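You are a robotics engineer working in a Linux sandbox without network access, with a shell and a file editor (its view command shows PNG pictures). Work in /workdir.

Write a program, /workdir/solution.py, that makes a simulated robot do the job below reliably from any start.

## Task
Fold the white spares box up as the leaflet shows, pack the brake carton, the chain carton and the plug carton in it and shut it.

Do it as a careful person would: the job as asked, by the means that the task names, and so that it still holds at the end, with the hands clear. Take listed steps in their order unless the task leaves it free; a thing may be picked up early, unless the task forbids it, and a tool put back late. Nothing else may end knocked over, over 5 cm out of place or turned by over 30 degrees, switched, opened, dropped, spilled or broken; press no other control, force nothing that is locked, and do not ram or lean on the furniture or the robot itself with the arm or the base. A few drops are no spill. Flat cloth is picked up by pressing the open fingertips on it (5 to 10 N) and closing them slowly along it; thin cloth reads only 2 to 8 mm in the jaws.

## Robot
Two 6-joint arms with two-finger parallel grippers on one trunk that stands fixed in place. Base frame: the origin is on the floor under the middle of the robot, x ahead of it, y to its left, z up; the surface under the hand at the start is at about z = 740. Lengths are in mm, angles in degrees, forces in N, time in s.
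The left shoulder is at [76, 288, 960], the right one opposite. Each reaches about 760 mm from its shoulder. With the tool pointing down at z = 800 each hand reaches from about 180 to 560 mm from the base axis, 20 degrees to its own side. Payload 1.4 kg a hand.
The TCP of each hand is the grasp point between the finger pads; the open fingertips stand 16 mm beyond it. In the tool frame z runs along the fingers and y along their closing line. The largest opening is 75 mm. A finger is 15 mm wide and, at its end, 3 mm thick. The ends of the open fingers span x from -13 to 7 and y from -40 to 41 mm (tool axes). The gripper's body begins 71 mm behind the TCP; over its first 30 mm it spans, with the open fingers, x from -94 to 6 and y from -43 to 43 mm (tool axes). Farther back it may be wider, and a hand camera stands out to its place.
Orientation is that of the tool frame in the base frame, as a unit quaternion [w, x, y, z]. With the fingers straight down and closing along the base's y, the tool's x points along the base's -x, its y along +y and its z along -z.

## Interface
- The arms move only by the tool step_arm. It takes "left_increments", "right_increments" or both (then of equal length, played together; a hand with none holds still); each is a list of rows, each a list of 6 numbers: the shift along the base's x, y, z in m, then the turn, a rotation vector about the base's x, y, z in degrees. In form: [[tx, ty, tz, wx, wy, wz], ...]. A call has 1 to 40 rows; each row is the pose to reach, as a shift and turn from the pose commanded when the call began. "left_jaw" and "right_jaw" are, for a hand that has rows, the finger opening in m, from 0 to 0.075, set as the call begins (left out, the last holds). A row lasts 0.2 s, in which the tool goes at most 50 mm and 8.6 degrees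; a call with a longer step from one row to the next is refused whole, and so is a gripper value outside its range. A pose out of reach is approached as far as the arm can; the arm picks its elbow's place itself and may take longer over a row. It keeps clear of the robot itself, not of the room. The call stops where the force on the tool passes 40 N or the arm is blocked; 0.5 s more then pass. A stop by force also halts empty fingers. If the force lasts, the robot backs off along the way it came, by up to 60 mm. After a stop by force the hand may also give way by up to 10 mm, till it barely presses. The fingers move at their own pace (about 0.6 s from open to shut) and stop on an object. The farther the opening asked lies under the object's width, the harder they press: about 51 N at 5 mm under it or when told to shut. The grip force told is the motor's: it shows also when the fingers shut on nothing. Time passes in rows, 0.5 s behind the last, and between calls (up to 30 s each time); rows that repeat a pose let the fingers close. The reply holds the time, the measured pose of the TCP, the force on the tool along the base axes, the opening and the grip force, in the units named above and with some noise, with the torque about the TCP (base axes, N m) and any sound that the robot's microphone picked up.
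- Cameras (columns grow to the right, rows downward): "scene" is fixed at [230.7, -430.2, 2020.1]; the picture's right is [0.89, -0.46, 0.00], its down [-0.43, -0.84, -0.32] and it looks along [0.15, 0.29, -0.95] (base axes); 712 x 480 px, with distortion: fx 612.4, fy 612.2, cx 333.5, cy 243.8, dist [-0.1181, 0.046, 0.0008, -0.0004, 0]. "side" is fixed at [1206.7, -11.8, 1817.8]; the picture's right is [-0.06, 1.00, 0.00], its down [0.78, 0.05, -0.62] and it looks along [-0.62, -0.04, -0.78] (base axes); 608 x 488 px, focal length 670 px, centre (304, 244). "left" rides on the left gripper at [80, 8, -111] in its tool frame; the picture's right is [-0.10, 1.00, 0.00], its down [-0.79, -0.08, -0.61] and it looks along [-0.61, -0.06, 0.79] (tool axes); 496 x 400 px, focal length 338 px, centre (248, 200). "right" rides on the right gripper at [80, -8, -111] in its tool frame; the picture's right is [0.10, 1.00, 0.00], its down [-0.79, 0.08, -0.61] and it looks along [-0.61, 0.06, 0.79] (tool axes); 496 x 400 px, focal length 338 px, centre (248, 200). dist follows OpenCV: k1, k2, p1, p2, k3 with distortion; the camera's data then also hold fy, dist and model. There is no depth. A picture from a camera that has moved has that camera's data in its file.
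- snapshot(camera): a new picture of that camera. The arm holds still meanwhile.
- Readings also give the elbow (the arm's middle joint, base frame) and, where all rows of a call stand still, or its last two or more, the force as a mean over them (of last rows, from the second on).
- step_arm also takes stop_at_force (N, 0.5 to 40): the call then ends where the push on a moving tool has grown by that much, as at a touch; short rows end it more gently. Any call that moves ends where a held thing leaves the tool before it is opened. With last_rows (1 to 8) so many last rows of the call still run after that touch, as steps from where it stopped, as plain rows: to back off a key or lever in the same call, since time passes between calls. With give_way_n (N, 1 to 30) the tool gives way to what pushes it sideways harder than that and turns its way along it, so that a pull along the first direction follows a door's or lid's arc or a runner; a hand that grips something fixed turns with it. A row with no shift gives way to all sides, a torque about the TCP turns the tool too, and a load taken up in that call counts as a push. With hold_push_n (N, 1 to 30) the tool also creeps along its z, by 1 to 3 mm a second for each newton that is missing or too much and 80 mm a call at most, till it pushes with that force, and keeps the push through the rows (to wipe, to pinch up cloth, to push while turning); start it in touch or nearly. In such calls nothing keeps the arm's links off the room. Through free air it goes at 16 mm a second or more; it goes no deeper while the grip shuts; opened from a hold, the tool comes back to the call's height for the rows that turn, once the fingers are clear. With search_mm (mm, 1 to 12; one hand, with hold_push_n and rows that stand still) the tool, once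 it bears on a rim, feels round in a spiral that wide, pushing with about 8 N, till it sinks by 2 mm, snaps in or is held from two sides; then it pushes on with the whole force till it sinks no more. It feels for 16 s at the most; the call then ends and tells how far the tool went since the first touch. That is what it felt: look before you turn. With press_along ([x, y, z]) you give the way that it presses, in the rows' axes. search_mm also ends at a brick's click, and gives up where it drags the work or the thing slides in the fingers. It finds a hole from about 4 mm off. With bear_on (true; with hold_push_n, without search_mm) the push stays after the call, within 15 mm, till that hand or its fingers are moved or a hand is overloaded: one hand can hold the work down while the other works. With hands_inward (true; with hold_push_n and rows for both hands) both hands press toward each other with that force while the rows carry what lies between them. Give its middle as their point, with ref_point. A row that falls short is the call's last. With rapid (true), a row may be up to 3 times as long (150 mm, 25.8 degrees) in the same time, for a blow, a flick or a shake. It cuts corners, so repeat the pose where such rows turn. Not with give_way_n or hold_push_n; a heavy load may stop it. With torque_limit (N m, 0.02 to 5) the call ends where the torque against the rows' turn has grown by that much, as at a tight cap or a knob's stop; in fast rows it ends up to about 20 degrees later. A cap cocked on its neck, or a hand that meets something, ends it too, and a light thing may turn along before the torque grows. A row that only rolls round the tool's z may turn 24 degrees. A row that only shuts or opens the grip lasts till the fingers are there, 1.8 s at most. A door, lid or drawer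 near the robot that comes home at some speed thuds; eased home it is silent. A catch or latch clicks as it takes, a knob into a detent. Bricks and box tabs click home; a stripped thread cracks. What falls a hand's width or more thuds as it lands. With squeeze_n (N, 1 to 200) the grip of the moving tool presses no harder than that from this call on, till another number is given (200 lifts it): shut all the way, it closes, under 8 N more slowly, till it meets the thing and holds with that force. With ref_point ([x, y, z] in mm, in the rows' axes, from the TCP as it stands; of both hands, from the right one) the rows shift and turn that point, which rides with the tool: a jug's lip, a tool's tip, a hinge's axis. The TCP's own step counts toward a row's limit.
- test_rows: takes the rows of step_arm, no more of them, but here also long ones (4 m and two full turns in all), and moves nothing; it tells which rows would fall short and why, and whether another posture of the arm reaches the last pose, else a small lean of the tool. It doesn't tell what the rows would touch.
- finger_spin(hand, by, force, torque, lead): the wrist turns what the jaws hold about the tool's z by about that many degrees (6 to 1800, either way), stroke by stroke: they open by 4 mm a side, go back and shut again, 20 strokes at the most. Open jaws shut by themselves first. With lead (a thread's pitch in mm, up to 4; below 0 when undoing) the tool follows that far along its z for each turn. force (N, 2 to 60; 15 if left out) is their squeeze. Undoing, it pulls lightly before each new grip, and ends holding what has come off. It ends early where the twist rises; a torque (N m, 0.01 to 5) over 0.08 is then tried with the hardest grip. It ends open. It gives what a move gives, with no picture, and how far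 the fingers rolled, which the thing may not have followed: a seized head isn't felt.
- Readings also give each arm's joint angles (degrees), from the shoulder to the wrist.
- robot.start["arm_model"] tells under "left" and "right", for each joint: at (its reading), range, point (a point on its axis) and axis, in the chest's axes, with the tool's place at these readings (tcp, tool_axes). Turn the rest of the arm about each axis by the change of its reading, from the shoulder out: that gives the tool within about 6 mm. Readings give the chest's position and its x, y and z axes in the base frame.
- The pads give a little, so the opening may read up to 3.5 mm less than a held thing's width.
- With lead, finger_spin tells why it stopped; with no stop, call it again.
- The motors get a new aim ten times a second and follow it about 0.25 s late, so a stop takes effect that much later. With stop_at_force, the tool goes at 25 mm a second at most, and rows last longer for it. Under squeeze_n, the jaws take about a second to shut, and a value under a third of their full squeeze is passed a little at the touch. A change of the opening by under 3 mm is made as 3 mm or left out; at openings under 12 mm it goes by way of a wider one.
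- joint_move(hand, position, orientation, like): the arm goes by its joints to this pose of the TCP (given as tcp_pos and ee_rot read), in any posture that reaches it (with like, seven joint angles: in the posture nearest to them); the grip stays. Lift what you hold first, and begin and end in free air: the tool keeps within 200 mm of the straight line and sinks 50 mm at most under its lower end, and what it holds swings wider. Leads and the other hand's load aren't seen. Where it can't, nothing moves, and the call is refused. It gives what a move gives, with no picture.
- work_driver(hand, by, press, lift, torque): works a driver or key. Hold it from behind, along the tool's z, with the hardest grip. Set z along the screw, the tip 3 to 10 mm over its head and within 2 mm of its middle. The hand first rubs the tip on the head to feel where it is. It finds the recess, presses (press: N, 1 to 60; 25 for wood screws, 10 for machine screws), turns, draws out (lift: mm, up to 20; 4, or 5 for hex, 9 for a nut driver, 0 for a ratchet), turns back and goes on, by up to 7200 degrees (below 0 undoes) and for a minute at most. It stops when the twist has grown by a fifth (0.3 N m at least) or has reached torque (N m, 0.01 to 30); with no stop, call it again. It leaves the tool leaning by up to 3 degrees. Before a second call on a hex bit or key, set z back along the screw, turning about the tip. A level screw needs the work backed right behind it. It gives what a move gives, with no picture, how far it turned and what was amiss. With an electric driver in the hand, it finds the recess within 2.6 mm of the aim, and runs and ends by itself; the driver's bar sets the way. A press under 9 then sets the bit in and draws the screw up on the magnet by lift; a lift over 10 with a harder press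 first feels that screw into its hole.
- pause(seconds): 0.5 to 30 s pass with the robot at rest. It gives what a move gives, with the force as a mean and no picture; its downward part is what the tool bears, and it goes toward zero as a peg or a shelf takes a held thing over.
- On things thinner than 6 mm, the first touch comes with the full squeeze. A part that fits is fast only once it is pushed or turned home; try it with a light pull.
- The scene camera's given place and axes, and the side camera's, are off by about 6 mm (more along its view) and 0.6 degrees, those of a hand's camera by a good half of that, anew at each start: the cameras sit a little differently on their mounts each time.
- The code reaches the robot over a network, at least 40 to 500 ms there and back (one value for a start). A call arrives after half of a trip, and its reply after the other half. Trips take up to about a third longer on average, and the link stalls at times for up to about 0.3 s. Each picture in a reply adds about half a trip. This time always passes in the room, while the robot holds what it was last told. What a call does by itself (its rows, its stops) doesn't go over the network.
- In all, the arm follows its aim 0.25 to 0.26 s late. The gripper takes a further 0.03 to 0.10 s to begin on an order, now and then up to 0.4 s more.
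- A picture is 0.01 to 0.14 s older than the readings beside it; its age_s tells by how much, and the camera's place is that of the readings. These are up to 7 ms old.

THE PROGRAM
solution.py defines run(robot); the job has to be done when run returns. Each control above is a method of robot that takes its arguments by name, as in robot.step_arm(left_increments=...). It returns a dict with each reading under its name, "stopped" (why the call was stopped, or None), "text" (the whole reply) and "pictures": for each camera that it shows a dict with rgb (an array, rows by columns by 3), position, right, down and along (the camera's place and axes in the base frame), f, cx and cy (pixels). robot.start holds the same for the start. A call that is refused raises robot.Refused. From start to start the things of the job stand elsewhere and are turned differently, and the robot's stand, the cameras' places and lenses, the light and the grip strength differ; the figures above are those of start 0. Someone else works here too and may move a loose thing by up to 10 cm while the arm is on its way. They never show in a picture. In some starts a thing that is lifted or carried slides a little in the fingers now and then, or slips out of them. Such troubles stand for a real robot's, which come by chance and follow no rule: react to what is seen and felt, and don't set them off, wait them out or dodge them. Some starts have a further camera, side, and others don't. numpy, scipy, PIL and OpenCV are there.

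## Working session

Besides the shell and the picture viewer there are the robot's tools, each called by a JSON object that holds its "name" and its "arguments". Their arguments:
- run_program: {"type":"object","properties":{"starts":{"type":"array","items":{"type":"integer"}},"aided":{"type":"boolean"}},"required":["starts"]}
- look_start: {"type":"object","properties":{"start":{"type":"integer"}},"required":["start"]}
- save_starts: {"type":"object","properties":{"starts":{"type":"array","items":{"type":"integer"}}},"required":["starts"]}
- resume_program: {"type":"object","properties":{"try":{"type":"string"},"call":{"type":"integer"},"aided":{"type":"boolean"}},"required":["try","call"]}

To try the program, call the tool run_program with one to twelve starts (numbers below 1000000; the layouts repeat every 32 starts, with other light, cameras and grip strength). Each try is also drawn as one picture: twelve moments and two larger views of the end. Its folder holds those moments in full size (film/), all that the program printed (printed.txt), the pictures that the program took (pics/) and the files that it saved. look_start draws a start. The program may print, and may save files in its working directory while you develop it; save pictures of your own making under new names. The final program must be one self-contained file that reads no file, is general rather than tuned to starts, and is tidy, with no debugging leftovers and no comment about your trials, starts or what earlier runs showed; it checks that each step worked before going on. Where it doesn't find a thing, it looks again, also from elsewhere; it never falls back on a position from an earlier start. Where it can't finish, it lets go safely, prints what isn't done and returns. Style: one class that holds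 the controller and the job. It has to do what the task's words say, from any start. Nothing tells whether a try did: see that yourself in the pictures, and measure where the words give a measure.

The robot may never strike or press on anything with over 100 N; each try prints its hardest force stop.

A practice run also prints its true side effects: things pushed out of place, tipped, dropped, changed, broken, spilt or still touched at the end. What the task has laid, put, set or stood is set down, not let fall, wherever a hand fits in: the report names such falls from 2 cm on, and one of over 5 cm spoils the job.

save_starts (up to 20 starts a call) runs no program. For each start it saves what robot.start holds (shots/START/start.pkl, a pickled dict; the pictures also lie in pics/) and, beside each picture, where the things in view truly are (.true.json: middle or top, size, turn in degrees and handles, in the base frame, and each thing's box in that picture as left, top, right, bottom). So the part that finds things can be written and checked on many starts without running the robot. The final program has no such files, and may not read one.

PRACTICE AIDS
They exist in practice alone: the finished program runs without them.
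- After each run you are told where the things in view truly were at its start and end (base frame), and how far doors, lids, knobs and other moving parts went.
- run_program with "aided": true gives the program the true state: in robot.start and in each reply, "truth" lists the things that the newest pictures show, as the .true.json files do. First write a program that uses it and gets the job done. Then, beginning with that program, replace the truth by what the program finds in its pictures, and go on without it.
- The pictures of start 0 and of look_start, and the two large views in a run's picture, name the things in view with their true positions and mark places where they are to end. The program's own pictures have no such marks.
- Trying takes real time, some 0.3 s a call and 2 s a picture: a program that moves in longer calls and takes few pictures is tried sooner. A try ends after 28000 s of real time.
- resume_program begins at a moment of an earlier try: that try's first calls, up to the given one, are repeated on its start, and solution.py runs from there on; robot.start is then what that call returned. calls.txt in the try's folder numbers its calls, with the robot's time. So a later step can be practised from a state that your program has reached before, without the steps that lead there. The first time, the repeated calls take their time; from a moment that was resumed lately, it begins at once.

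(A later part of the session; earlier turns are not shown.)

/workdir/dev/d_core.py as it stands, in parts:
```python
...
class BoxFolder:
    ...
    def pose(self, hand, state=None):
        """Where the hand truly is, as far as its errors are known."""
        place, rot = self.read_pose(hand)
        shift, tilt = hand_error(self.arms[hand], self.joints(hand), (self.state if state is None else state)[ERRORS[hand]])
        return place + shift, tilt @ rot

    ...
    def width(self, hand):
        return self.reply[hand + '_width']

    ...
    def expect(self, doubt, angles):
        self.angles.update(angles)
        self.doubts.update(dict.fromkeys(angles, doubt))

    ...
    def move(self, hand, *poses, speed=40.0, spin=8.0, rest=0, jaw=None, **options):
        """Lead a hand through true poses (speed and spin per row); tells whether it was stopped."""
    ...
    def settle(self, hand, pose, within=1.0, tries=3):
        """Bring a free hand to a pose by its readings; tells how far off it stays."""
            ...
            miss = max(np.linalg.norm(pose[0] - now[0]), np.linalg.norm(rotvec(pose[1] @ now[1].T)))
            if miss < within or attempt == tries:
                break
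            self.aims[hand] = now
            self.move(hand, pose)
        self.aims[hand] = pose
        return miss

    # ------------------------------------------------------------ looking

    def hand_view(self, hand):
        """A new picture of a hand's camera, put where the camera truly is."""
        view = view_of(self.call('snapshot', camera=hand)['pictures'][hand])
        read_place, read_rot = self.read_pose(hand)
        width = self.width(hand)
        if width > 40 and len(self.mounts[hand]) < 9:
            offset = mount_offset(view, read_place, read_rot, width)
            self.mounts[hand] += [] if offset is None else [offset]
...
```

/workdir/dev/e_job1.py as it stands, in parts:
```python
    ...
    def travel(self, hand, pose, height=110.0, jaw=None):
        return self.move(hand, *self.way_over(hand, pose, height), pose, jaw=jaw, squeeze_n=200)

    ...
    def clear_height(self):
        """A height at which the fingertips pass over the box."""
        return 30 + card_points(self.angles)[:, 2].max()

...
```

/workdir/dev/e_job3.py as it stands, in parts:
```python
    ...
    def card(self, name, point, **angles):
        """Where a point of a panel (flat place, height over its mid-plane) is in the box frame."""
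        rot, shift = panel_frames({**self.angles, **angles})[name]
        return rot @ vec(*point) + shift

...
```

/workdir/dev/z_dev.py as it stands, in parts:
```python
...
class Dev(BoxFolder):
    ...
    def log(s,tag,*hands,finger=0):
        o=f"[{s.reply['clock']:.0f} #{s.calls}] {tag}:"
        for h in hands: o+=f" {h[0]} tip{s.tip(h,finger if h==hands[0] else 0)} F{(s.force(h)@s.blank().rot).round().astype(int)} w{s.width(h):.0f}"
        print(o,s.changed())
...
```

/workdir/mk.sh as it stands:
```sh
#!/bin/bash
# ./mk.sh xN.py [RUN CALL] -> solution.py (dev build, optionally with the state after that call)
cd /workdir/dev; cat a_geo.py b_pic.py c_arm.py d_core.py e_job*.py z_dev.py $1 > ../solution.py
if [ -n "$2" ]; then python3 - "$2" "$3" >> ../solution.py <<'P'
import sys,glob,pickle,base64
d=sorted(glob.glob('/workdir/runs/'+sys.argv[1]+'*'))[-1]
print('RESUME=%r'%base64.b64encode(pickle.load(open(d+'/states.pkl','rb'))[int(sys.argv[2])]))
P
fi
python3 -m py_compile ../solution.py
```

{"name": "resume_program", "arguments": {"try": "038_start4", "call": 315, "aided": true}}

```text
start 4: the program ran to its end; ended at 523 s after 12 calls; force stops 0; side effects: spares box is still touched; picture: runs/040_start4/film.png
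truly, at the start (base frame, mm): white spares box middle [410.0, 186.0, 741.0], turned -98.0 degrees; brake carton middle [234.0, -101.0, 762.0], turned -72.0 degrees; white spares box inside top [412.0, 186.0, 743.0], turned -98.0 degrees; chain carton middle [316.0, -80.0, 761.0], turned -82.0 degrees; plug carton middle [399.0, -60.0, 763.0], turned -73.0 degrees; spares board middle [311.0, -82.0, 746.0], turned -76.0 degrees; white spares box front wall middle [310.0, 201.0, 741.0], turned to -0.0 degrees (shut 90.0, open 0.0); white spares box right front ear middle [291.0, 82.0, 741.0], turned to -0.0 degrees (shut 90.0, open 0.0); white spares box wall top middle [283.0, 205.0, 741.0], turned to -0.0 degrees (shut 90.0, open 0.0); white spares box inner wall middle [257.0, 208.0, 741.0], turned to -0.0 degrees (shut 90.0, open 0.0); white spares box right side middle [393.0, 67.0, 741.0], turned to 0.0 degrees (shut 90.0, open 0.0); white spares box left front ear middle [326.0, 320.0, 741.0], turned to -0.0 degrees (shut 90.0, open 0.0); white spares box left side middle [427.0, 305.0, 741.0], turned to 0.0 degrees (shut 90.0, open 0.0); white spares box back wall middle [510.0, 171.0, 741.0], turned to -0.0 degrees (shut 90.0, open 0.0); white spares box right back ear middle [492.0, 52.0, 741.0], turned to 0.0 degrees (shut 90.0, open 0.0); white spares box left back ear middle [527.0, 291.0, 741.0], turned to 0.0 degrees (shut 90.0, open 0.0)
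truly, at the end (base frame, mm): white spares box middle [382.0, 193.0, 741.0], turned -39.0 degrees; brake carton middle [234.0, -101.0, 762.0], turned -72.0 degrees; white spares box inside top [383.0, 194.0, 743.0], turned -39.0 degrees; chain carton middle [316.0, -81.0, 761.0], turned -82.0 degrees; plug carton middle [399.0, -60.0, 763.0], turned -73.0 degrees; white spares box back wall middle [445.0, 271.0, 741.0], turned to 0.1 degrees (shut 90.0, open 0.0); white spares box inner wall middle [295.0, 84.0, 779.0], turned to 44.3 degrees (shut 90.0, open 0.0); white spares box left side middle [303.0, 256.0, 765.0], turned to 80.0 degrees (shut 90.0, open 0.0); white spares box left back ear middle [366.0, 334.0, 765.0], turned to -0.8 degrees (shut 90.0, open 0.0); white spares box wall top middle [303.0, 95.0, 757.0], turned to 1.0 degrees (shut 90.0, open 0.0); white spares box right front ear middle [391.0, 84.0, 772.0], turned to 77.0 degrees (shut 90.0, open 0.0); white spares box front wall middle [320.0, 115.0, 749.0], turned to 17.6 degrees (shut 90.0, open 0.0); white spares box left front ear middle [276.0, 176.0, 770.0], turned to 77.7 degrees (shut 90.0, open 0.0); white spares box right side middle [462.0, 129.0, 765.0], turned to 75.1 degrees (shut 90.0, open 0.0); white spares box right back ear middle [525.0, 207.0, 764.0], turned to -1.0 degrees (shut 90.0, open 0.0); white spares box lid middle [505.0, 346.0, 742.0], turned to -0.1 degrees (shut 90.0, open 0.0)
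truly, parts that move: white spares box front wall turns from 90 (shut) to 0 (open) degrees: -0 at the start, -0 to 26.3 on the way, 17.6 at the end; white spares box right front ear turns from 90 (shut) to 0 (open) degrees: -0 at the start, -0 to 77 on the way, 77 at the end; white spares box wall top turns from 90 (shut) to 0 (open) degrees: -0 at the start, -0 to 14.5 on the way, 1 at the end; white spares box inner wall turns from 90 (shut) to 0 (open) degrees: -0 at the start, -0 to 79.7 on the way, 44.3 at the end; white spares box right side turns from 90 (shut) to 0 (open) degrees: 0 at the start, 0 to 75.1 on the way, 75.1 at the end; white spares box left front ear turns from 90 (shut) to 0 (open) degrees: -0 at the start, -0 to 77.7 on the way, 77.7 at the end; white spares box left side turns from 90 (shut) to 0 (open) degrees: 0 at the start, 0 to 80.1 on the way, 80 at the end; white spares box back wall turns from 90 (shut) to 0 (open) degrees: -0 at the start, -0 to 0.1 on the way, 0.1 at the end
[508 #319] around: r tip[  29.7 -141.3   31.4] F[ 0 -3  2] w46 
[508 #320] pinched: r tip[  29.4 -137.6   34.6] F[ 1 -1  2] w2 fw=25 wt=11 iw=12
[np.True_, np.True_, np.True_, np.True_, np.True_, np.True_, np.True_, np.True_, np.True_]
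[511 #321] a: r tip[  29.7 -132.5   38.1] F[ 0 -7  6] w2 wt=14 iw=27
[513 #322] b: r tip[  30.6 -128.1   29. ] F[-1 -9  5] w2 fw=12 wt=12 iw=75
[519 #324] held: r tip[  29.1 -128.3   26.5] F[2 3 2] w2 fw=9 wt=10 iw=80
[521 #325] back: r tip[  28.3 -133.1   29.4] F[2 5 0] w2 fw=12 wt=5 iw=63 box(382, 193, -39, 0)
[522 #326] open: r tip[  27.8 -132.2   29. ] F[ 0  5 -1] w40 fw=18 wt=1 iw=44
[522 #327] out: r tip[  28.2 -140.3   97.5] F[ 0  1 -3] w40
```

```bash
cd /workdir; cat > dev/x2.py <<'E'
def job(s):
    R='right'; pose=s.front_pose
    s.expect(8,{'front':18,'inner':44})
    w=38; f=w/2
    s.travel(R,pose(-128,50,30,f),height=s.clear_height(),jaw=w)
    s.settle(R,pose(-128,50,30,f),within=2)
    s.log('start',R,finger=f)
    s.move(R,pose(-114,56,30,f),pose(-103,72,30,f),pose(-85,75,30,f),speed=6); s.log('a',R,finger=f)
    s.move(R,pose(-62,68,30,f),speed=6); s.log('b',R,finger=f)
    s.move(R,pose(-79,35,30,-f),speed=6); s.log('c',R,finger=f)
    s.move(R,pose(-78,34,15,-f),speed=6,spin=3); s.log('d',R,finger=f)
    s.move(R,pose(-78,32,0,-f),speed=6,spin=3); s.log('e',R,finger=f)
    s.move(R,pose(-78,24,0,-13),jaw=26,speed=3); s.log('f',R,finger=13)
    s.move(R,pose(-78,20,0,-8),jaw=16,speed=3); s.log('g',R,finger=8)
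    s.move(R,pose(-73.5,20,0,0),rest=3,jaw=0); s.log('pinched',R)
    s.move(R,rest=1,jaw=30); s.log('open',R)
    s.move(R,pose(-73.5,90,10,0)); s.log('out',R)
E
./mk.sh x2.py 040 327
```

```text
(no output)
```

{"name": "resume_program", "arguments": {"try": "040_start4", "call": 327, "aided": true}}

```text
start 4: the program ran to its end; ended at 540 s after 12 calls; force stops 0; side effects: spares box is still touched; picture: runs/041_start4/film.png
truly, at the start (base frame, mm): white spares box middle [410.0, 186.0, 741.0], turned -98.0 degrees; brake carton middle [234.0, -101.0, 762.0], turned -72.0 degrees; white spares box inside top [412.0, 186.0, 743.0], turned -98.0 degrees; chain carton middle [316.0, -80.0, 761.0], turned -82.0 degrees; plug carton middle [399.0, -60.0, 763.0], turned -73.0 degrees; spares board middle [311.0, -82.0, 746.0], turned -76.0 degrees; white spares box front wall middle [310.0, 201.0, 741.0], turned to -0.0 degrees (shut 90.0, open 0.0); white spares box right front ear middle [291.0, 82.0, 741.0], turned to -0.0 degrees (shut 90.0, open 0.0); white spares box wall top middle [283.0, 205.0, 741.0], turned to -0.0 degrees (shut 90.0, open 0.0); white spares box inner wall middle [257.0, 208.0, 741.0], turned to -0.0 degrees (shut 90.0, open 0.0); white spares box right side middle [393.0, 67.0, 741.0], turned to 0.0 degrees (shut 90.0, open 0.0); white spares box left front ear middle [326.0, 320.0, 741.0], turned to -0.0 degrees (shut 90.0, open 0.0); white spares box left side middle [427.0, 305.0, 741.0], turned to 0.0 degrees (shut 90.0, open 0.0); white spares box back wall middle [510.0, 171.0, 741.0], turned to -0.0 degrees (shut 90.0, open 0.0); white spares box right back ear middle [492.0, 52.0,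 741.0], turned to 0.0 degrees (shut 90.0, open 0.0); white spares box left back ear middle [527.0, 291.0, 741.0], turned to 0.0 degrees (shut 90.0, open 0.0)
truly, at the end (base frame, mm): white spares box middle [382.0, 193.0, 741.0], turned -39.0 degrees; brake carton middle [234.0, -101.0, 762.0], turned -72.0 degrees; white spares box inside top [383.0, 194.0, 743.0], turned -39.0 degrees; chain carton middle [316.0, -81.0, 761.0], turned -82.0 degrees; plug carton middle [399.0, -60.0, 763.0], turned -73.0 degrees; white spares box back wall middle [445.0, 272.0, 741.0], turned to 0.1 degrees (shut 90.0, open 0.0); white spares box inner wall middle [307.0, 99.0, 785.0], turned to 84.5 degrees (shut 90.0, open 0.0); white spares box right front ear middle [390.0, 85.0, 771.0], turned to 77.9 degrees (shut 90.0, open 0.0); white spares box left side middle [303.0, 256.0, 765.0], turned to 78.7 degrees (shut 90.0, open 0.0); white spares box left back ear middle [365.0, 335.0, 765.0], turned to -0.8 degrees (shut 90.0, open 0.0); white spares box wall top middle [304.0, 96.0, 761.0], turned to 0.4 degrees (shut 90.0, open 0.0); white spares box front wall middle [320.0, 116.0, 751.0], turned to 21.9 degrees (shut 90.0, open 0.0); white spares box left front ear middle [276.0, 177.0, 771.0], turned to 78.5 degrees (shut 90.0, open 0.0); white spares box right side middle [461.0, 130.0, 765.0], turned to 77.8 degrees (shut 90.0, open 0.0); white spares box right back ear middle [524.0, 208.0, 765.0], turned to -0.9 degrees (shut 90.0, open 0.0); white spares box lid middle [505.0, 346.0, 742.0], turned to -0.1 degrees (shut 90.0, open 0.0)
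truly, parts that move: white spares box front wall turns from 90 (shut) to 0 (open) degrees: -0 at the start, -0 to 36.4 on the way, 21.9 at the end; white spares box right front ear turns from 90 (shut) to 0 (open) degrees: -0 at the start, -0 to 89.7 on the way, 77.9 at the end; white spares box wall top turns from 90 (shut) to 0 (open) degrees: -0 at the start, -0 to 14.5 on the way, 0.4 at the end; white spares box inner wall turns from 90 (shut) to 0 (open) degrees: -0 at the start, -0 to 154.1 on the way, 84.5 at the end; white spares box right side turns from 90 (shut) to 0 (open) degrees: 0 at the start, 0 to 81.5 on the way, 77.8 at the end; white spares box left front ear turns from 90 (shut) to 0 (open) degrees: -0 at the start, -0 to 88.3 on the way, 78.5 at the end; white spares box left side turns from 90 (shut) to 0 (open) degrees: 0 at the start, 0 to 84.5 on the way, 78.7 at the end; white spares box back wall turns from 90 (shut) to 0 (open) degrees: -0 at the start, -0 to 0.1 on the way, 0.1 at the end
[525 #329] start: r tip[  30.2 -128.9   48.5] F[-2  2  0] w37 
[528 #330] a: r tip[ 29.7 -90.7  74.3] F[ 0 -6  2] w37 fw=31 wt=4 iw=57
[530 #331] b: r tip[ 29.2 -71.4  64.9] F[ 0 -8  5] w37 fw=36 wt=10 iw=93
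[531 #332] c: r tip[ 28.5 -70.6  44.3] F[ 2 -6  8] w37 fw=22 rfe=86 wt=11 iw=132 rs=82 lfe=86 ls=84
[533 #333] d: r tip[ 28.  -48.4  44.6] F[-1 -9  2] w37 fw=27 rfe=88 wt=7 iw=134 rs=79 lfe=88 ls=80
[534 #334] e: r tip[ 28.  -46.2  33.1] F[  0 -10   1] w37 iw=136
[536 #335] f: r tip[ 27.5 -55.6  23.6] F[1 8 2] w26 fw=21 rfe=86 iw=149 rs=78 lfe=86 ls=79
[537 #336] g: r tip[ 28.7 -63.6  20.4] F[0 7 2] w16 iw=154
[538 #337] pinched: r tip[ 28.8 -73.6  19.9] F[0 9 0] w2 rfe=90 wt=0 iw=84 lfe=78
[540 #338] open: r tip[ 28.8 -73.6  19.6] F[0 1 0] w30 rfe=78
[540 #339] out: r tip[ 27.6 -76.6  88.6] F[ 0  8 -1] w30
```

```bash
cd /workdir; cat > dev/x2.py <<'E'
def job(s):
    R='right'; pose=s.front_pose
    s.expect(8,{'front':18,'inner':44})
    w=38; f=w/2
    def on(fw,iw,back=0):
        _,y,z=s.card('inner',(0,-130.8-28,-1.5-back),front=fw,top=3,inner=iw)
        return pose(y,z,30,f)
    s.travel(R,on(18,41,12),height=s.clear_height(),jaw=w)
    s.settle(R,on(18,41,12),within=2)
    s.log('start',R,finger=f)
    s.move(R,on(22,46),on(32,50),on(44,54),speed=6); s.log('a',R,finger=f)
    s.move(R,on(55,58),on(65,64),on(74,72),speed=6); s.log('b',R,finger=f)
    s.move(R,on(81,82),on(86,94),speed=6); s.log('b2',R,finger=f)
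    s.move(R,pose(-78,34,25,-f),speed=6); s.log('c',R,finger=f)
    s.move(R,pose(-78,33,12,-f),speed=6,spin=3); s.log('d',R,finger=f)
    s.move(R,pose(-78,32,0,-f),speed=6,spin=3); s.log('e',R,finger=f)
    s.move(R,pose(-78,24,0,-13),jaw=26,speed=3); s.log('f',R,finger=13)
    s.move(R,pose(-78,20,0,-8),jaw=16,speed=3); s.log('g',R,finger=8)
    s.move(R,pose(-73.5,20,0,0),rest=3,jaw=0); s.log('pinched',R)
    s.move(R,rest=1,jaw=30); s.log('open',R)
    s.move(R,pose(-73.5,90,10,0)); s.log('out',R)
E
./mk.sh x2.py 040 327
```

```text
(no output)
```

{"name": "resume_program", "arguments": {"try": "040_start4", "call": 327, "aided": true}}

```text
start 4: the program ran to its end; ended at 542 s after 13 calls; force stops 0; side effects: spares box is still touched; picture: runs/042_start4/film.png
truly, at the start (base frame, mm): white spares box middle [410.0, 186.0, 741.0], turned -98.0 degrees; brake carton middle [234.0, -101.0, 762.0], turned -72.0 degrees; white spares box inside top [412.0, 186.0, 743.0], turned -98.0 degrees; chain carton middle [316.0, -80.0, 761.0], turned -82.0 degrees; plug carton middle [399.0, -60.0, 763.0], turned -73.0 degrees; spares board middle [311.0, -82.0, 746.0], turned -76.0 degrees; white spares box front wall middle [310.0, 201.0, 741.0], turned to -0.0 degrees (shut 90.0, open 0.0); white spares box right front ear middle [291.0, 82.0, 741.0], turned to -0.0 degrees (shut 90.0, open 0.0); white spares box wall top middle [283.0, 205.0, 741.0], turned to -0.0 degrees (shut 90.0, open 0.0); white spares box inner wall middle [257.0, 208.0, 741.0], turned to -0.0 degrees (shut 90.0, open 0.0); white spares box right side middle [393.0, 67.0, 741.0], turned to 0.0 degrees (shut 90.0, open 0.0); white spares box left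 front ear middle [326.0, 320.0, 741.0], turned to -0.0 degrees (shut 90.0, open 0.0); white spares box left side middle [427.0, 305.0, 741.0], turned to 0.0 degrees (shut 90.0, open 0.0); white spares box back wall middle [510.0, 171.0, 741.0], turned to -0.0 degrees (shut 90.0, open 0.0); white spares box right back ear middle [492.0, 52.0, 741.0], turned to 0.0 degrees (shut 90.0, open 0.0); white spares box left back ear middle [527.0, 291.0, 741.0], turned to 0.0 degrees (shut 90.0, open 0.0)
truly, at the end (base frame, mm): white spares box middle [382.0, 193.0, 741.0], turned -39.0 degrees; brake carton middle [234.0, -101.0, 762.0], turned -72.0 degrees; white spares box inside top [383.0, 194.0, 743.0], turned -39.0 degrees; chain carton middle [316.0, -81.0, 761.0], turned -82.0 degrees; plug carton middle [399.0, -60.0, 763.0], turned -73.0 degrees; white spares box back wall middle [445.0, 271.0, 741.0], turned to 0.1 degrees (shut 90.0, open 0.0); white spares box inner wall middle [308.0, 101.0, 784.0], turned to 90.3 degrees (shut 90.0, open 0.0); white spares box right front ear middle [390.0, 84.0, 772.0], turned to 77.9 degrees (shut 90.0, open 0.0); white spares box left side middle [303.0, 256.0, 765.0], turned to 78.5 degrees (shut 90.0, open 0.0); white spares box left back ear middle [365.0, 335.0, 765.0], turned to -0.8 degrees (shut 90.0, open 0.0); white spares box wall top middle [304.0, 96.0, 761.0], turned to 1.4 degrees (shut 90.0, open 0.0); white spares box front wall middle [320.0, 115.0, 750.0], turned to 21.7 degrees (shut 90.0, open 0.0); white spares box left front ear middle [275.0, 177.0, 771.0], turned to 78.5 degrees (shut 90.0, open 0.0); white spares box right side middle [462.0, 129.0, 765.0], turned to 76.4 degrees (shut 90.0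, open 0.0); white spares box right back ear middle [525.0, 207.0, 765.0], turned to -0.9 degrees (shut 90.0, open 0.0); white spares box lid middle [505.0, 346.0, 742.0], turned to -0.1 degrees (shut 90.0, open 0.0)
truly, parts that move: white spares box front wall turns from 90 (shut) to 0 (open) degrees: -0 at the start, -0 to 30 on the way, 21.7 at the end; white spares box right front ear turns from 90 (shut) to 0 (open) degrees: -0 at the start, -0 to 88.2 on the way, 77.9 at the end; white spares box wall top turns from 90 (shut) to 0 (open) degrees: -0 at the start, -1.5 to 11.3 on the way, 1.4 at the end; white spares box inner wall turns from 90 (shut) to 0 (open) degrees: -0 at the start, -0 to 154.9 on the way, 90.3 at the end; white spares box right side turns from 90 (shut) to 0 (open) degrees: 0 at the start, 0 to 76.7 on the way, 76.4 at the end; white spares box left front ear turns from 90 (shut) to 0 (open) degrees: -0 at the start, -0 to 88.2 on the way, 78.5 at the end; white spares box left side turns from 90 (shut) to 0 (open) degrees: 0 at the start, 0 to 82.1 on the way, 78.5 at the end; white spares box back wall turns from 90 (shut) to 0 (open) degrees: -0 at the start, -0 to 0.1 on the way, 0.1 at the end
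[525 #329] start: r tip[  30.3 -152.1   36.8] F[ 0  1 -4] w37 fw=14 wt=-2 iw=34
[528 #330] a: r tip[  30.4 -114.6   66.9] F[ 0 -5  2] w37 fw=21 wt=-0 iw=39
[530 #331] b: r tip[ 30.3 -79.6  64.5] F[ 2 -9  5] w37 fw=30 wt=9 iw=82
[532 #332] b2: r tip[ 29.9 -70.8  46.9] F[ 1 -9  6] w37 fw=24 rfe=87 wt=11 iw=130 rs=77 lfe=87 ls=82
[532 #333] c: r tip[ 29.5 -54.7  47.9] F[ 0 -8  3] w37 fw=26 rfe=88 wt=8 iw=136 lfe=88 ls=80
[534 #334] d: r tip[ 29.1 -49.8  39.7] F[  0 -10   2] w37 
[536 #335] e: r tip[ 28.6 -47.6  32.4] F[  1 -10   2] w37 ls=79
[537 #336] f: r tip[ 30.4 -58.   23.2] F[1 8 1] w26 fw=21 rfe=86 iw=150 lfe=86
[538 #337] g: r tip[ 29.8 -67.   19.2] F[0 9 2] w16 fw=19 iw=155
[540 #338] pinched: r tip[ 30.7 -76.8  18.8] F[0 8 2] w2 fw=21
[540 #339] open: r tip[ 30.6 -73.2  18.9] F[1 9 1] w30 fw=13 rfe=84 wt=7 lfe=84
[542 #340] out: r tip[ 32.  -76.2  87.3] F[ 1  9 -1] w30 fw=22 rfe=78 wt=1 iw=90 lfe=78
```

```bash
cd /workdir; sed -i 's/s.travel(R,on(18,41,12),height=s.clear_height(),jaw=w)/s.travel(R,pose(-175,38,30,f),height=s.clear_height(),jaw=w)/; s/s.settle(R,on(18,41,12),within=2)/s.settle(R,on(18,41,10),within=2)/' dev/x2.py; ./mk.sh x2.py 040 327
```

```text
(no output)
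```

{"name": "resume_program", "arguments": {"try": "040_start4", "call": 327, "aided": true}}

```text
start 4: the program ran to its end; ended at 542 s after 13 calls; force stops 0; side effects: spares box is still touched; spares box inner is still touched; picture: runs/043_start4/film.png
truly, at the start (base frame, mm): white spares box middle [410.0, 186.0, 741.0], turned -98.0 degrees; brake carton middle [234.0, -101.0, 762.0], turned -72.0 degrees; white spares box inside top [412.0, 186.0, 743.0], turned -98.0 degrees; chain carton middle [316.0, -80.0, 761.0], turned -82.0 degrees; plug carton middle [399.0, -60.0, 763.0], turned -73.0 degrees; spares board middle [311.0, -82.0, 746.0], turned -76.0 degrees; white spares box front wall middle [310.0, 201.0, 741.0], turned to -0.0 degrees (shut 90.0, open 0.0); white spares box right front ear middle [291.0, 82.0, 741.0], turned to -0.0 degrees (shut 90.0, open 0.0); white spares box wall top middle [283.0, 205.0, 741.0], turned to -0.0 degrees (shut 90.0, open 0.0); white spares box inner wall middle [257.0, 208.0, 741.0], turned to -0.0 degrees (shut 90.0, open 0.0); white spares box right side middle [393.0, 67.0, 741.0], turned to 0.0 degrees (shut 90.0, open 0.0); white spares box left front ear middle [326.0, 320.0, 741.0], turned to -0.0 degrees (shut 90.0, open 0.0); white spares box left side middle [427.0, 305.0, 741.0], turned to 0.0 degrees (shut 90.0, open 0.0); white spares box back wall middle [510.0, 171.0, 741.0], turned to -0.0 degrees (shut 90.0, open 0.0); white spares box right back ear middle [492.0, 52.0, 741.0], turned to 0.0 degrees (shut 90.0, open 0.0); white spares box left back ear middle [527.0, 291.0, 741.0], turned to 0.0 degrees (shut 90.0, open 0.0)
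truly, at the end (base frame, mm): white spares box middle [383.0, 194.0, 741.0], turned -38.0 degrees; brake carton middle [234.0, -101.0, 762.0], turned -72.0 degrees; white spares box inside top [384.0, 195.0, 743.0], turned -38.0 degrees; chain carton middle [316.0, -81.0, 761.0], turned -82.0 degrees; plug carton middle [399.0, -60.0, 763.0], turned -73.0 degrees; white spares box inner wall middle [335.0, 134.0, 812.0], turned to 53.8 degrees (shut 90.0, open 0.0); white spares box back wall middle [445.0, 273.0, 742.0], turned to 0.2 degrees (shut 90.0, open 0.0); white spares box wall top middle [326.0, 122.0, 791.0], turned to 2.6 degrees (shut 90.0, open 0.0); white spares box right front ear middle [393.0, 89.0, 771.0], turned to 85.6 degrees (shut 90.0, open 0.0); white spares box left side middle [304.0, 256.0, 765.0], turned to 79.5 degrees (shut 90.0, open 0.0); white spares box front wall middle [331.0, 128.0, 765.0], turned to 73.6 degrees (shut 90.0, open 0.0); white spares box left back ear middle [365.0, 335.0, 765.0], turned to -0.8 degrees (shut 90.0, open 0.0); white spares box right side middle [462.0, 131.0, 765.0], turned to 79.3 degrees (shut 90.0, open 0.0); white spares box right back ear middle [524.0, 209.0, 765.0], turned to -0.9 degrees (shut 90.0, open 0.0); white spares box lid middle [504.0, 347.0, 742.0], turned to -0.2 degrees (shut 90.0, open 0.0); white spares box left lid wing middle [420.0, 418.0, 742.0], turned to 0.1 degrees (shut 90.0, open 0.0)
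truly, parts that move: white spares box front wall turns from 90 (shut) to 0 (open) degrees: -0 at the start, -0 to 93.8 on the way, 73.6 at the end; white spares box right front ear turns from 90 (shut) to 0 (open) degrees: -0 at the start, -0 to 112.1 on the way, 85.6 at the end; white spares box wall top turns from 90 (shut) to 0 (open) degrees: -0 at the start, -0 to 12.6 on the way, 2.6 at the end; white spares box inner wall turns from 90 (shut) to 0 (open) degrees: -0 at the start, -0 to 82.3 on the way, 53.8 at the end; white spares box right side turns from 90 (shut) to 0 (open) degrees: 0 at the start, 0 to 80.1 on the way, 79.3 at the end; white spares box left front ear turns from 90 (shut) to 0 (open) degrees: -0 at the start, -0 to 111.7 on the way, 85.6 at the end; white spares box left side turns from 90 (shut) to 0 (open) degrees: 0 at the start, 0 to 80 on the way, 79.5 at the end; white spares box back wall turns from 90 (shut) to 0 (open) degrees: -0 at the start, -0 to 0.2 on the way, 0.2 at the end
[525 #329] start: r tip[  31.3 -152.3   39. ] F[ 0 -3  2] w37 
[528 #330] a: r tip[  30.5 -119.5   63.8] F[ 0 -6  0] w37 fw=40 wt=3 iw=50
[530 #331] b: r tip[ 30.3 -73.6  68.2] F[ 1 -7  2] w37 fw=68 rfe=82 wt=8 iw=70 rs=74 lfe=83 ls=77
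[531 #332] b2: r tip[ 30.6 -51.3  61.2] F[ 0 -5  5] w37 fw=86 rfe=96 iw=72 lfe=89
[532 #333] c: r tip[ 30.2 -45.2  57.2] F[  1 -10   8] w37 fw=92 rfe=104 wt=10 iw=71 rs=76 lfe=98
[534 #334] d: r tip[ 29.5 -44.7  52.8] F[ 3 -9 17] w37 rfe=106 wt=12 iw=74 rs=77 lfe=99
[535 #335] e: r tip[ 29.2 -44.7  49.4] F[ 5 -7 21] w37 iw=79 rs=79 ls=79
[537 #336] f: r tip[ 29.4 -50.8  46.5] F[ 3 -3 27] w28 iw=81
[538 #337] g: r tip[ 28.5 -61.5  43.5] F[ 4 -2 28] w19 iw=82 rs=80
[540 #338] pinched: r tip[ 27.3 -72.8  43.5] F[ 4  0 29] w0 fw=94 rfe=112 iw=74 lfe=112 box(383, 194, -38, 0)
[541 #339] open: r tip[ 26.7 -60.9  44.8] F[ 5 -1 29] w30 fw=91 rfe=95 wt=11 iw=73 lfe=95
[542 #340] out: r tip[ 31.  -77.1  89.2] F[0 6 0] w30 fw=74 rfe=86 wt=3 iw=54 lfe=86
```

```bash
cd /workdir; cat > dev/x2.py <<'E'
def job(s):
    R='right'; pose=s.front_pose
    s.expect(8,{'front':22,'inner':90})
    w=60; f=w/2
    def on(fw,back=0):
        _,y,z=s.card('front',(0,-116.5,-1.5-back-max(0,50-fw)*0.22),front=fw)
        return pose(y,z,40,-f)
    s.travel(R,pose(-150,30,40,-f),height=s.clear_height(),jaw=w)
    s.settle(R,on(22,3),within=2)
    s.log('start',R,finger=-f)
    s.move(R,*map(on,(30,40,50)),speed=6); s.log('a',R,finger=-f)
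    s.move(R,*map(on,(60,70,80)),speed=6); s.log('b',R,finger=-f)
    s.settle(R,on(80),within=1); s.log('b2',R,finger=-f)
    s.move(R,pose(-85,38,25,-20),jaw=40,speed=4,spin=3); s.log('c',R,finger=20)
    s.move(R,pose(-85,36,12,-20),speed=6,spin=3); s.log('d',R,finger=20)
    s.move(R,pose(-85,34,0,-20),speed=6,spin=3); s.log('e',R,finger=20)
    s.move(R,pose(-84,26,0,-17),jaw=34,speed=3); s.log('e2',R,finger=17)
    s.move(R,pose(-83,22,0,-13),jaw=26,speed=3); s.log('f',R,finger=13)
    s.move(R,pose(-80,20,0,-8),jaw=16,speed=3); s.log('g',R,finger=8)
    s.move(R,pose(-73.5,20,0,0),rest=3,jaw=0); s.log('pinched',R)
    s.move(R,rest=1,jaw=30); s.log('open',R)
    s.move(R,pose(-73.5,90,10,0)); s.log('out',R)
E
./mk.sh x2.py 042 340
```

```text
(no output)
```

{"name": "resume_program", "arguments": {"try": "042_start4", "call": 340, "aided": true}}

```text
start 4: the program ran to its end; ended at 563 s after 17 calls; force stops 0; side effects: spares box is still touched; picture: runs/044_start4/film.png
truly, at the start (base frame, mm): white spares box middle [410.0, 186.0, 741.0], turned -98.0 degrees; brake carton middle [234.0, -101.0, 762.0], turned -72.0 degrees; white spares box inside top [412.0, 186.0, 743.0], turned -98.0 degrees; chain carton middle [316.0, -80.0, 761.0], turned -82.0 degrees; plug carton middle [399.0, -60.0, 763.0], turned -73.0 degrees; spares board middle [311.0, -82.0, 746.0], turned -76.0 degrees; white spares box front wall middle [310.0, 201.0, 741.0], turned to -0.0 degrees (shut 90.0, open 0.0); white spares box right front ear middle [291.0, 82.0, 741.0], turned to -0.0 degrees (shut 90.0, open 0.0); white spares box wall top middle [283.0, 205.0, 741.0], turned to -0.0 degrees (shut 90.0, open 0.0); white spares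 box inner wall middle [257.0, 208.0, 741.0], turned to -0.0 degrees (shut 90.0, open 0.0); white spares box right side middle [393.0, 67.0, 741.0], turned to 0.0 degrees (shut 90.0, open 0.0); white spares box left front ear middle [326.0, 320.0, 741.0], turned to -0.0 degrees (shut 90.0, open 0.0); white spares box left side middle [427.0, 305.0, 741.0], turned to 0.0 degrees (shut 90.0, open 0.0); white spares box back wall middle [510.0, 171.0, 741.0], turned to -0.0 degrees (shut 90.0, open 0.0); white spares box right back ear middle [492.0, 52.0, 741.0], turned to 0.0 degrees (shut 90.0, open 0.0); white spares box left back ear middle [527.0, 291.0, 741.0], turned to 0.0 degrees (shut 90.0, open 0.0)
truly, at the end (base frame, mm): white spares box middle [382.0, 193.0, 741.0], turned -38.0 degrees; brake carton middle [234.0, -101.0, 762.0], turned -72.0 degrees; white spares box inside top [383.0, 194.0, 743.0], turned -38.0 degrees; chain carton middle [316.0, -81.0, 761.0], turned -82.0 degrees; plug carton middle [399.0, -60.0, 763.0], turned -73.0 degrees; white spares box back wall middle [445.0, 272.0, 742.0], turned to 0.2 degrees (shut 90.0, open 0.0); white spares box inner wall middle [326.0, 122.0, 799.0], turned to 89.6 degrees (shut 90.0, open 0.0); white spares box left side middle [303.0, 256.0, 765.0], turned to 78.4 degrees (shut 90.0, open 0.0); white spares box left back ear middle [365.0, 335.0, 765.0], turned to -0.8 degrees (shut 90.0, open 0.0); white spares box wall top middle [315.0, 108.0, 782.0], turned to 1.4 degrees (shut 90.0, open 0.0); white spares box right front ear middle [391.0, 86.0, 771.0], turned to 78.6 degrees (shut 90.0, open 0.0); white spares box front wall middle [326.0, 121.0, 761.0], turned to 52.2 degrees (shut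 90.0, open 0.0); white spares box left front ear middle [276.0, 177.0, 771.0], turned to 78.6 degrees (shut 90.0, open 0.0); white spares box right side middle [462.0, 130.0, 765.0], turned to 78.4 degrees (shut 90.0, open 0.0); white spares box right back ear middle [524.0, 208.0, 765.0], turned to -0.9 degrees (shut 90.0, open 0.0); white spares box lid middle [504.0, 347.0, 742.0], turned to -0.2 degrees (shut 90.0, open 0.0)
truly, parts that move: white spares box front wall turns from 90 (shut) to 0 (open) degrees: -0 at the start, -0 to 91.7 on the way, 52.2 at the end; white spares box right front ear turns from 90 (shut) to 0 (open) degrees: -0 at the start, -0 to 99.3 on the way, 78.6 at the end; white spares box wall top turns from 90 (shut) to 0 (open) degrees: -0 at the start, -1.5 to 11.3 on the way, 1.4 at the end; white spares box inner wall turns from 90 (shut) to 0 (open) degrees: -0 at the start, -0 to 154.9 on the way, 89.6 at the end; white spares box right side turns from 90 (shut) to 0 (open) degrees: 0 at the start, 0 to 78.4 on the way, 78.4 at the end; white spares box left front ear turns from 90 (shut) to 0 (open) degrees: -0 at the start, -0 to 96 on the way, 78.6 at the end; white spares box left side turns from 90 (shut) to 0 (open) degrees: 0 at the start, 0 to 82.1 on the way, 78.4 at the end; white spares box back wall turns from 90 (shut) to 0 (open) degrees: -0 at the start, -0 to 1 on the way, 0.2 at the end
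[545 #343] start: r tip[  28.8 -117.3    6.1] F[ 0 -2 -1] w60 fw=23 iw=90
[547 #344] a: r tip[  30.2 -107.7   24.6] F[ 0  1 -5] w60 fw=43
[549 #345] b: r tip[ 29.3 -99.2  29.2] F[ 0 -9  0] w60 fw=54
[551 #348] b2: r tip[ 29.7 -85.8  38.7] F[ 0 -4 -5] w60 fw=74 rfe=84 iw=89 rs=74 lfe=85 ls=76 bw=1 box(382, 193, -39, 1)
[553 #349] c: r tip[ 29.7 -41.7  68.2] F[ 1 -8  0] w41 fw=88 rfe=94 wt=-0 iw=81 rs=76 lfe=90 box(382, 193, -38, 0)
[555 #350] d: r tip[ 29.5 -37.3  61.9] F[  0 -11   0] w40 fw=91 rfe=97 lfe=94 ls=77
[556 #351] e: r tip[ 28.9 -32.6  59. ] F[  1 -11   2] w40 rfe=98 wt=2 iw=82 rs=77 lfe=94
[557 #352] e2: r tip[ 28.7 -37.1  57.1] F[ 2  5 15] w34 
[559 #353] f: r tip[ 28.2 -44.7  55.2] F[ 3  0 18] w26 wt=4
[560 #354] g: r tip[ 28.3 -54.7  53.6] F[ 3 -5 19] w16 wt=5 iw=81 lfe=96
[562 #355] pinched: r tip[ 27.8 -69.7  53. ] F[ 3 -1 19] w0 rfe=99 wt=6 iw=82 rs=78 ls=78
[562 #356] open: r tip[ 27.9 -55.8  54.4] F[ 4  0 19] w30 rfe=94 wt=4 iw=88 lfe=91
[563 #357] out: r tip[ 28.8 -49.3 110.7] F[1 7 0] w30 fw=52 rfe=79 wt=1 iw=90 lfe=79
```

```bash
cd /workdir; python3 - <<'E'
import re
p='dev/d_core.py'; t=open(p).read()
t=t.replace('''    # ------------------------------------------------------------ looking
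''','''    def steer(self, hand, poses, jaws=None, most=12.0):
        """Lead a hand through poses one by one, and make up at each for what it trails (by most at the most)."""
        ahead = np.zeros(3)
        for pose, jaw in zip(poses, jaws or [None] * len(poses)):
            place, rot = self.aims[hand]
            wanted = ahead + 0.8 * (place - self.pose(hand)[0])
            wanted *= min(1.0, most / np.linalg.norm(wanted))
            self.aims[hand], ahead = (place - wanted + ahead, rot), wanted
            if self.move(hand, pose, speed=6, spin=4, jaw=jaw):
                return True
            self.log('steer', hand, finger=-self.width(hand) / 2)
        self.aims[hand] = self.aims[hand][0] + ahead, self.aims[hand][1]
        return False

    # ------------------------------------------------------------ looking
''')
open(p,'w').write(t)
E
cat > dev/x2.py <<'E'
def job(s):
    R='right'; pose=s.front_pose
    s.expect(8,{'front':52,'inner':90})
    s.aims[R]=s.pose(R)
    def on(fw,back=0):
        _,y,z=s.card('front',(0,-116.5,-1.5-back-max(0,50-fw)*0.22),front=fw)
        return pose(y,z,40,-35)
    s.travel(R,pose(-150,60,40,-35),height=s.clear_height(),jaw=70)
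    s.settle(R,on(52,5),within=2)
    s.log('start',R,finger=-35)
    s.steer(R,[on(60),on(68),on(75),on(79)])
    way=[(-85,38,30,38),(-85,36,20,36),(-85,34,10,36),(-85,32,3,36),(-85,25,0,34),(-83,22,0,26),(-81,21,0,16)]
    s.steer(R,[pose(y,z,r,-w/2) for y,z,r,w in way],[w for *_,w in way])
    s.move(R,pose(-73.5,20,0,0),rest=3,jaw=0); s.log('pinched',R)
    s.move(R,rest=1,jaw=30); s.log('open',R)
    s.move(R,pose(-73.5,90,10,0)); s.log('out',R)
E
./mk.sh x2.py 044 357
```

```text
(no output)
```

{"name": "resume_program", "arguments": {"try": "044_start4", "call": 357, "aided": true}}

```text
start 4: the program ran to its end; ended at 583 s after 18 calls; force stops 0; side effects: spares box is still touched; picture: runs/045_start4/film.png
truly, at the start (base frame, mm): white spares box middle [410.0, 186.0, 741.0], turned -98.0 degrees; brake carton middle [234.0, -101.0, 762.0], turned -72.0 degrees; white spares box inside top [412.0, 186.0, 743.0], turned -98.0 degrees; chain carton middle [316.0, -80.0, 761.0], turned -82.0 degrees; plug carton middle [399.0, -60.0, 763.0], turned -73.0 degrees; spares board middle [311.0, -82.0, 746.0], turned -76.0 degrees; white spares box front wall middle [310.0, 201.0, 741.0], turned to -0.0 degrees (shut 90.0, open 0.0); white spares box right front ear middle [291.0, 82.0, 741.0], turned to -0.0 degrees (shut 90.0, open 0.0); white spares box wall top middle [283.0, 205.0, 741.0], turned to -0.0 degrees (shut 90.0, open 0.0); white spares box inner wall middle [257.0, 208.0, 741.0], turned to -0.0 degrees (shut 90.0, open 0.0); white spares box right side middle [393.0, 67.0, 741.0], turned to 0.0 degrees (shut 90.0, open 0.0); white spares box left front ear middle [326.0, 320.0, 741.0], turned to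 -0.0 degrees (shut 90.0, open 0.0); white spares box left side middle [427.0, 305.0, 741.0], turned to 0.0 degrees (shut 90.0, open 0.0); white spares box back wall middle [510.0, 171.0, 741.0], turned to -0.0 degrees (shut 90.0, open 0.0); white spares box right back ear middle [492.0, 52.0, 741.0], turned to 0.0 degrees (shut 90.0, open 0.0); white spares box left back ear middle [527.0, 291.0, 741.0], turned to 0.0 degrees (shut 90.0, open 0.0)
truly, at the end (base frame, mm): white spares box middle [382.0, 193.0, 741.0], turned -38.0 degrees; brake carton middle [234.0, -101.0, 762.0], turned -72.0 degrees; white spares box inside top [383.0, 194.0, 743.0], turned -38.0 degrees; chain carton middle [316.0, -81.0, 761.0], turned -82.0 degrees; plug carton middle [399.0, -60.0, 763.0], turned -73.0 degrees; white spares box inner wall middle [326.0, 122.0, 799.0], turned to 90.3 degrees (shut 90.0, open 0.0); white spares box back wall middle [445.0, 272.0, 742.0], turned to 0.2 degrees (shut 90.0, open 0.0); white spares box wall top middle [316.0, 109.0, 783.0], turned to 1.4 degrees (shut 90.0, open 0.0); white spares box right front ear middle [391.0, 86.0, 771.0], turned to 79.4 degrees (shut 90.0, open 0.0); white spares box left side middle [303.0, 256.0, 765.0], turned to 80.0 degrees (shut 90.0, open 0.0); white spares box front wall middle [326.0, 122.0, 761.0], turned to 52.9 degrees (shut 90.0, open 0.0); white spares box left back ear middle [365.0, 334.0, 765.0], turned to -0.8 degrees (shut 90.0, open 0.0); white spares box right side middle [462.0, 130.0, 765.0], turned to 79.1 degrees (shut 90.0, open 0.0); white spares box right back ear middle [524.0, 209.0, 765.0], turned to -0.9 degrees (shut 90.0, open 0.0); white spares box lid middle [504.0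, 347.0, 742.0], turned to -0.2 degrees (shut 90.0, open 0.0); white spares box left lid wing middle [419.0, 418.0, 742.0], turned to 0.1 degrees (shut 90.0, open 0.0)
truly, parts that move: white spares box front wall turns from 90 (shut) to 0 (open) degrees: -0 at the start, -0 to 92.6 on the way, 52.9 at the end; white spares box right front ear turns from 90 (shut) to 0 (open) degrees: -0 at the start, -0 to 102.7 on the way, 79.4 at the end; white spares box wall top turns from 90 (shut) to 0 (open) degrees: -0 at the start, -1.2 to 7.1 on the way, 1.4 at the end; white spares box inner wall turns from 90 (shut) to 0 (open) degrees: -0 at the start, -0 to 106.6 on the way, 90.3 at the end; white spares box right side turns from 90 (shut) to 0 (open) degrees: 0 at the start, 0 to 83.8 on the way, 79.1 at the end; white spares box left front ear turns from 90 (shut) to 0 (open) degrees: -0 at the start, -0 to 102.4 on the way, 80.1 at the end; white spares box left side turns from 90 (shut) to 0 (open) degrees: 0 at the start, 0 to 83.7 on the way, 80 at the end; white spares box back wall turns from 90 (shut) to 0 (open) degrees: -0 at the start, -0 to 1 on the way, 0.2 at the end
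[568 #361] start: r tip[  31.3 -105.2   29.6] F[-1  4  1] w70 
[569 #362] steer: r tip[  29.3 -101.1   33.5] F[ 0 -6  0] w70 fw=56 rfe=80 lfe=80
[570 #363] steer: r tip[ 29.5 -95.9  35.3] F[ 0 -5  0] w70 fw=63 rfe=82 rs=77 lfe=82 ls=77
[571 #364] steer: r tip[ 30.  -91.6  38.2] F[ 0 -6 -1] w70 fw=70 rfe=83 lfe=83
[572 #365] steer: r tip[ 29.7 -87.   39.7] F[ 1 -5 -1] w70 fw=76 rfe=85 rs=76 lfe=85
[573 #366] steer: r tip[ 29.3 -83.5  43. ] F[ 0 -4  2] w38 fw=82 rfe=87 wt=0 iw=87 lfe=87
[574 #367] steer: r tip[ 30.  -77.5  42.7] F[-1 -7  6] w36 fw=91 rfe=99 rs=77 lfe=98
[575 #368] steer: r tip[ 28.4 -77.3  43.2] F[ 2 -7 16] w35 fw=92 rfe=102 wt=4 iw=86 rs=78 lfe=102 ls=78
[576 #369] steer: r tip[ 28.  -80.   42.2] F[ 3 -7 27] w35 wt=6
[577 #370] steer: r tip[ 27.7 -81.6  37.2] F[ 4 -8 28] w35 wt=7 rs=80 ls=80
[578 #371] steer: r tip[ 27.4 -81.   36.3] F[ 4 -1 33] w30 rfe=101 wt=-0 iw=97 lfe=100 ls=80
[580 #372] steer: r tip[ 27.7 -81.5  35.8] F[ 4 -2 34] w24 wt=-1 iw=102 rs=82 lfe=99 ls=81
[581 #373] pinched: r tip[ 27.3 -68.7  42.3] F[ 6 -7 26] w20 fw=91 rfe=98 iw=107 rs=83 lfe=98 ls=83
[582 #374] open: r tip[ 26.9 -72.3  41.8] F[ 6 -5 26] w29 wt=6 iw=103 rs=84 ls=84
[583 #375] out: r tip[ 26.  -76.1  87.4] F[0 4 0] w30 fw=53 rfe=79 wt=1 iw=90 rs=79 lfe=80 ls=80
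```

```bash
cd /workdir; cat > dev/x2.py <<'E'
def job(s):
    R='right'; pose=s.front_pose
    s.expect(8,{'front':52,'inner':90})
    s.aims[R]=s.pose(R)
    def on(fw,back=0):
        _,y,z=s.card('front',(0,-116.5,-1.5-back-max(0,50-fw)*0.22),front=fw)
        return pose(y,z,38,-35)
    s.travel(R,pose(-150,60,38,-35),height=s.clear_height(),jaw=70)
    s.settle(R,on(52,5),within=2)
    s.steer(R,[on(62),on(70),on(73)])
    way=[(-92,38,38,42),(-93,33,32,40),(-93,28,26,40),(-93,24,20,40),(-92,20,14,38),(-90,18,8,34),(-87,18,4,26),(-83,18,2,16)]
    s.steer(R,[pose(y,z,r,-w/2) for y,z,r,w in way],[w for *_,w in way])
    s.move(R,pose(-73.5,20,0,0),rest=3,jaw=0); s.log('pinched',R)
    s.move(R,rest=1,jaw=30); s.log('open',R)
    s.move(R,pose(-73.5,90,10,0)); s.log('out',R)
E
./mk.sh x2.py 044 357
```

```text
(no output)
```

{"name": "resume_program", "arguments": {"try": "044_start4", "call": 357, "aided": true}}

```text
start 4: the program ran to its end; ended at 581 s after 16 calls; force stops 0; side effects: spares box is still touched; picture: runs/046_start4/film.png
truly, at the start (base frame, mm): white spares box middle [410.0, 186.0, 741.0], turned -98.0 degrees; brake carton middle [234.0, -101.0, 762.0], turned -72.0 degrees; white spares box inside top [412.0, 186.0, 743.0], turned -98.0 degrees; chain carton middle [316.0, -80.0, 761.0], turned -82.0 degrees; plug carton middle [399.0, -60.0, 763.0], turned -73.0 degrees; spares board middle [311.0, -82.0, 746.0], turned -76.0 degrees; white spares box front wall middle [310.0, 201.0, 741.0], turned to -0.0 degrees (shut 90.0, open 0.0); white spares box right front ear middle [291.0, 82.0, 741.0], turned to -0.0 degrees (shut 90.0, open 0.0); white spares box wall top middle [283.0, 205.0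, 741.0], turned to -0.0 degrees (shut 90.0, open 0.0); white spares box inner wall middle [257.0, 208.0, 741.0], turned to -0.0 degrees (shut 90.0, open 0.0); white spares box right side middle [393.0, 67.0, 741.0], turned to 0.0 degrees (shut 90.0, open 0.0); white spares box left front ear middle [326.0, 320.0, 741.0], turned to -0.0 degrees (shut 90.0, open 0.0); white spares box left side middle [427.0, 305.0, 741.0], turned to 0.0 degrees (shut 90.0, open 0.0); white spares box back wall middle [510.0, 171.0, 741.0], turned to -0.0 degrees (shut 90.0, open 0.0); white spares box right back ear middle [492.0, 52.0, 741.0], turned to 0.0 degrees (shut 90.0, open 0.0); white spares box left back ear middle [527.0, 291.0, 741.0], turned to 0.0 degrees (shut 90.0, open 0.0)
truly, at the end (base frame, mm): white spares box middle [382.0, 193.0, 741.0], turned -38.0 degrees; brake carton middle [234.0, -101.0, 762.0], turned -72.0 degrees; white spares box inside top [383.0, 194.0, 743.0], turned -38.0 degrees; chain carton middle [316.0, -81.0, 761.0], turned -82.0 degrees; plug carton middle [399.0, -60.0, 763.0], turned -73.0 degrees; white spares box inner wall middle [326.0, 122.0, 799.0], turned to 90.2 degrees (shut 90.0, open 0.0); white spares box back wall middle [445.0, 272.0, 742.0], turned to 0.3 degrees (shut 90.0, open 0.0); white spares box wall top middle [316.0, 109.0, 783.0], turned to 1.5 degrees (shut 90.0, open 0.0); white spares box right front ear middle [391.0, 86.0, 771.0], turned to 79.4 degrees (shut 90.0, open 0.0); white spares box left side middle [303.0, 256.0, 765.0], turned to 80.0 degrees (shut 90.0, open 0.0); white spares box left back ear middle [365.0, 334.0, 765.0], turned to -0.8 degrees (shut 90.0, open 0.0); white spares box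 front wall middle [326.0, 122.0, 761.0], turned to 53.0 degrees (shut 90.0, open 0.0); white spares box right side middle [462.0, 130.0, 765.0], turned to 79.1 degrees (shut 90.0, open 0.0); white spares box right back ear middle [524.0, 209.0, 765.0], turned to -0.9 degrees (shut 90.0, open 0.0); white spares box lid middle [504.0, 347.0, 742.0], turned to -0.3 degrees (shut 90.0, open 0.0); white spares box left lid wing middle [419.0, 418.0, 742.0], turned to 0.1 degrees (shut 90.0, open 0.0)
truly, parts that move: white spares box front wall turns from 90 (shut) to 0 (open) degrees: -0 at the start, -0 to 93.3 on the way, 53 at the end; white spares box right front ear turns from 90 (shut) to 0 (open) degrees: -0 at the start, -0 to 113.7 on the way, 79.4 at the end; white spares box wall top turns from 90 (shut) to 0 (open) degrees: -0 at the start, -5.8 to 6.5 on the way, 1.5 at the end; white spares box inner wall turns from 90 (shut) to 0 (open) degrees: -0 at the start, -0 to 105.6 on the way, 90.2 at the end; white spares box right side turns from 90 (shut) to 0 (open) degrees: 0 at the start, 0 to 85.5 on the way, 79.1 at the end; white spares box left front ear turns from 90 (shut) to 0 (open) degrees: -0 at the start, -0 to -0 on the way, -0 at the end; white spares box left side turns from 90 (shut) to 0 (open) degrees: 0 at the start, 0 to 85.3 on the way, 80 at the end; white spares box back wall turns from 90 (shut) to 0 (open) degrees: -0 at the start, -0 to 0.3 on the way, 0.3 at the end
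[567 #360] steer: r tip[ 31.1 -99.3  33.8] F[ 1 -3  0] w70 fw=58 rfe=80
[568 #361] steer: r tip[ 30.3 -94.1  37.8] F[ 0 -5  0] w70 fw=66 rfe=82 rs=76 ls=76
[569 #362] steer: r tip[ 30.3 -92.1  39.6] F[ 1 -4 -1] w70 fw=70 rfe=84
[570 #363] steer: r tip[ 29.8 -89.8  38.3] F[ 0  5 -3] w42 fw=72 iw=92
[571 #364] steer: r tip[ 29.7 -87.6  38.3] F[ 0 -6  2] w39 fw=76 rfe=89
[572 #365] steer: r tip[ 28.7 -82.5  36.1] F[ 2 -2  6] w40 fw=84 rfe=99
[574 #366] steer: r tip[ 28.4 -78.5  32.5] F[ 2  0 13] w40 fw=91 rfe=110 iw=92 rs=79 ls=79
[574 #367] steer: r tip[ 27.8 -78.4  32.6] F[ 3 -8 22] w38 fw=93 rfe=114 wt=6 iw=88 rs=81 ls=81
[576 #368] steer: r tip[ 27.3 -80.2  31.1] F[ 6 -8 28] w36 iw=90 ls=82
[577 #369] steer: r tip[ 27.5 -81.2  31.1] F[ 5 -8 27] w34 rfe=112 wt=-2 iw=100 rs=83
[578 #370] steer: r tip[ 27.4 -81.3  31.6] F[ 6 -8 30] w33 fw=92 rfe=111 wt=-6 iw=104 ls=83
[579 #371] pinched: r tip[ 27.6 -62.7  41.3] F[ 6 -5 24] w31 wt=-4 iw=106 rs=85 ls=84
[580 #372] open: r tip[ 27.8 -63.8  40.2] F[ 3 -1 24] w32 wt=2 iw=102 rs=86
[581 #373] out: r tip[ 29.1 -73.7  89. ] F[1 8 0] w30 fw=53 rfe=79 iw=90 rs=79 ls=80
```

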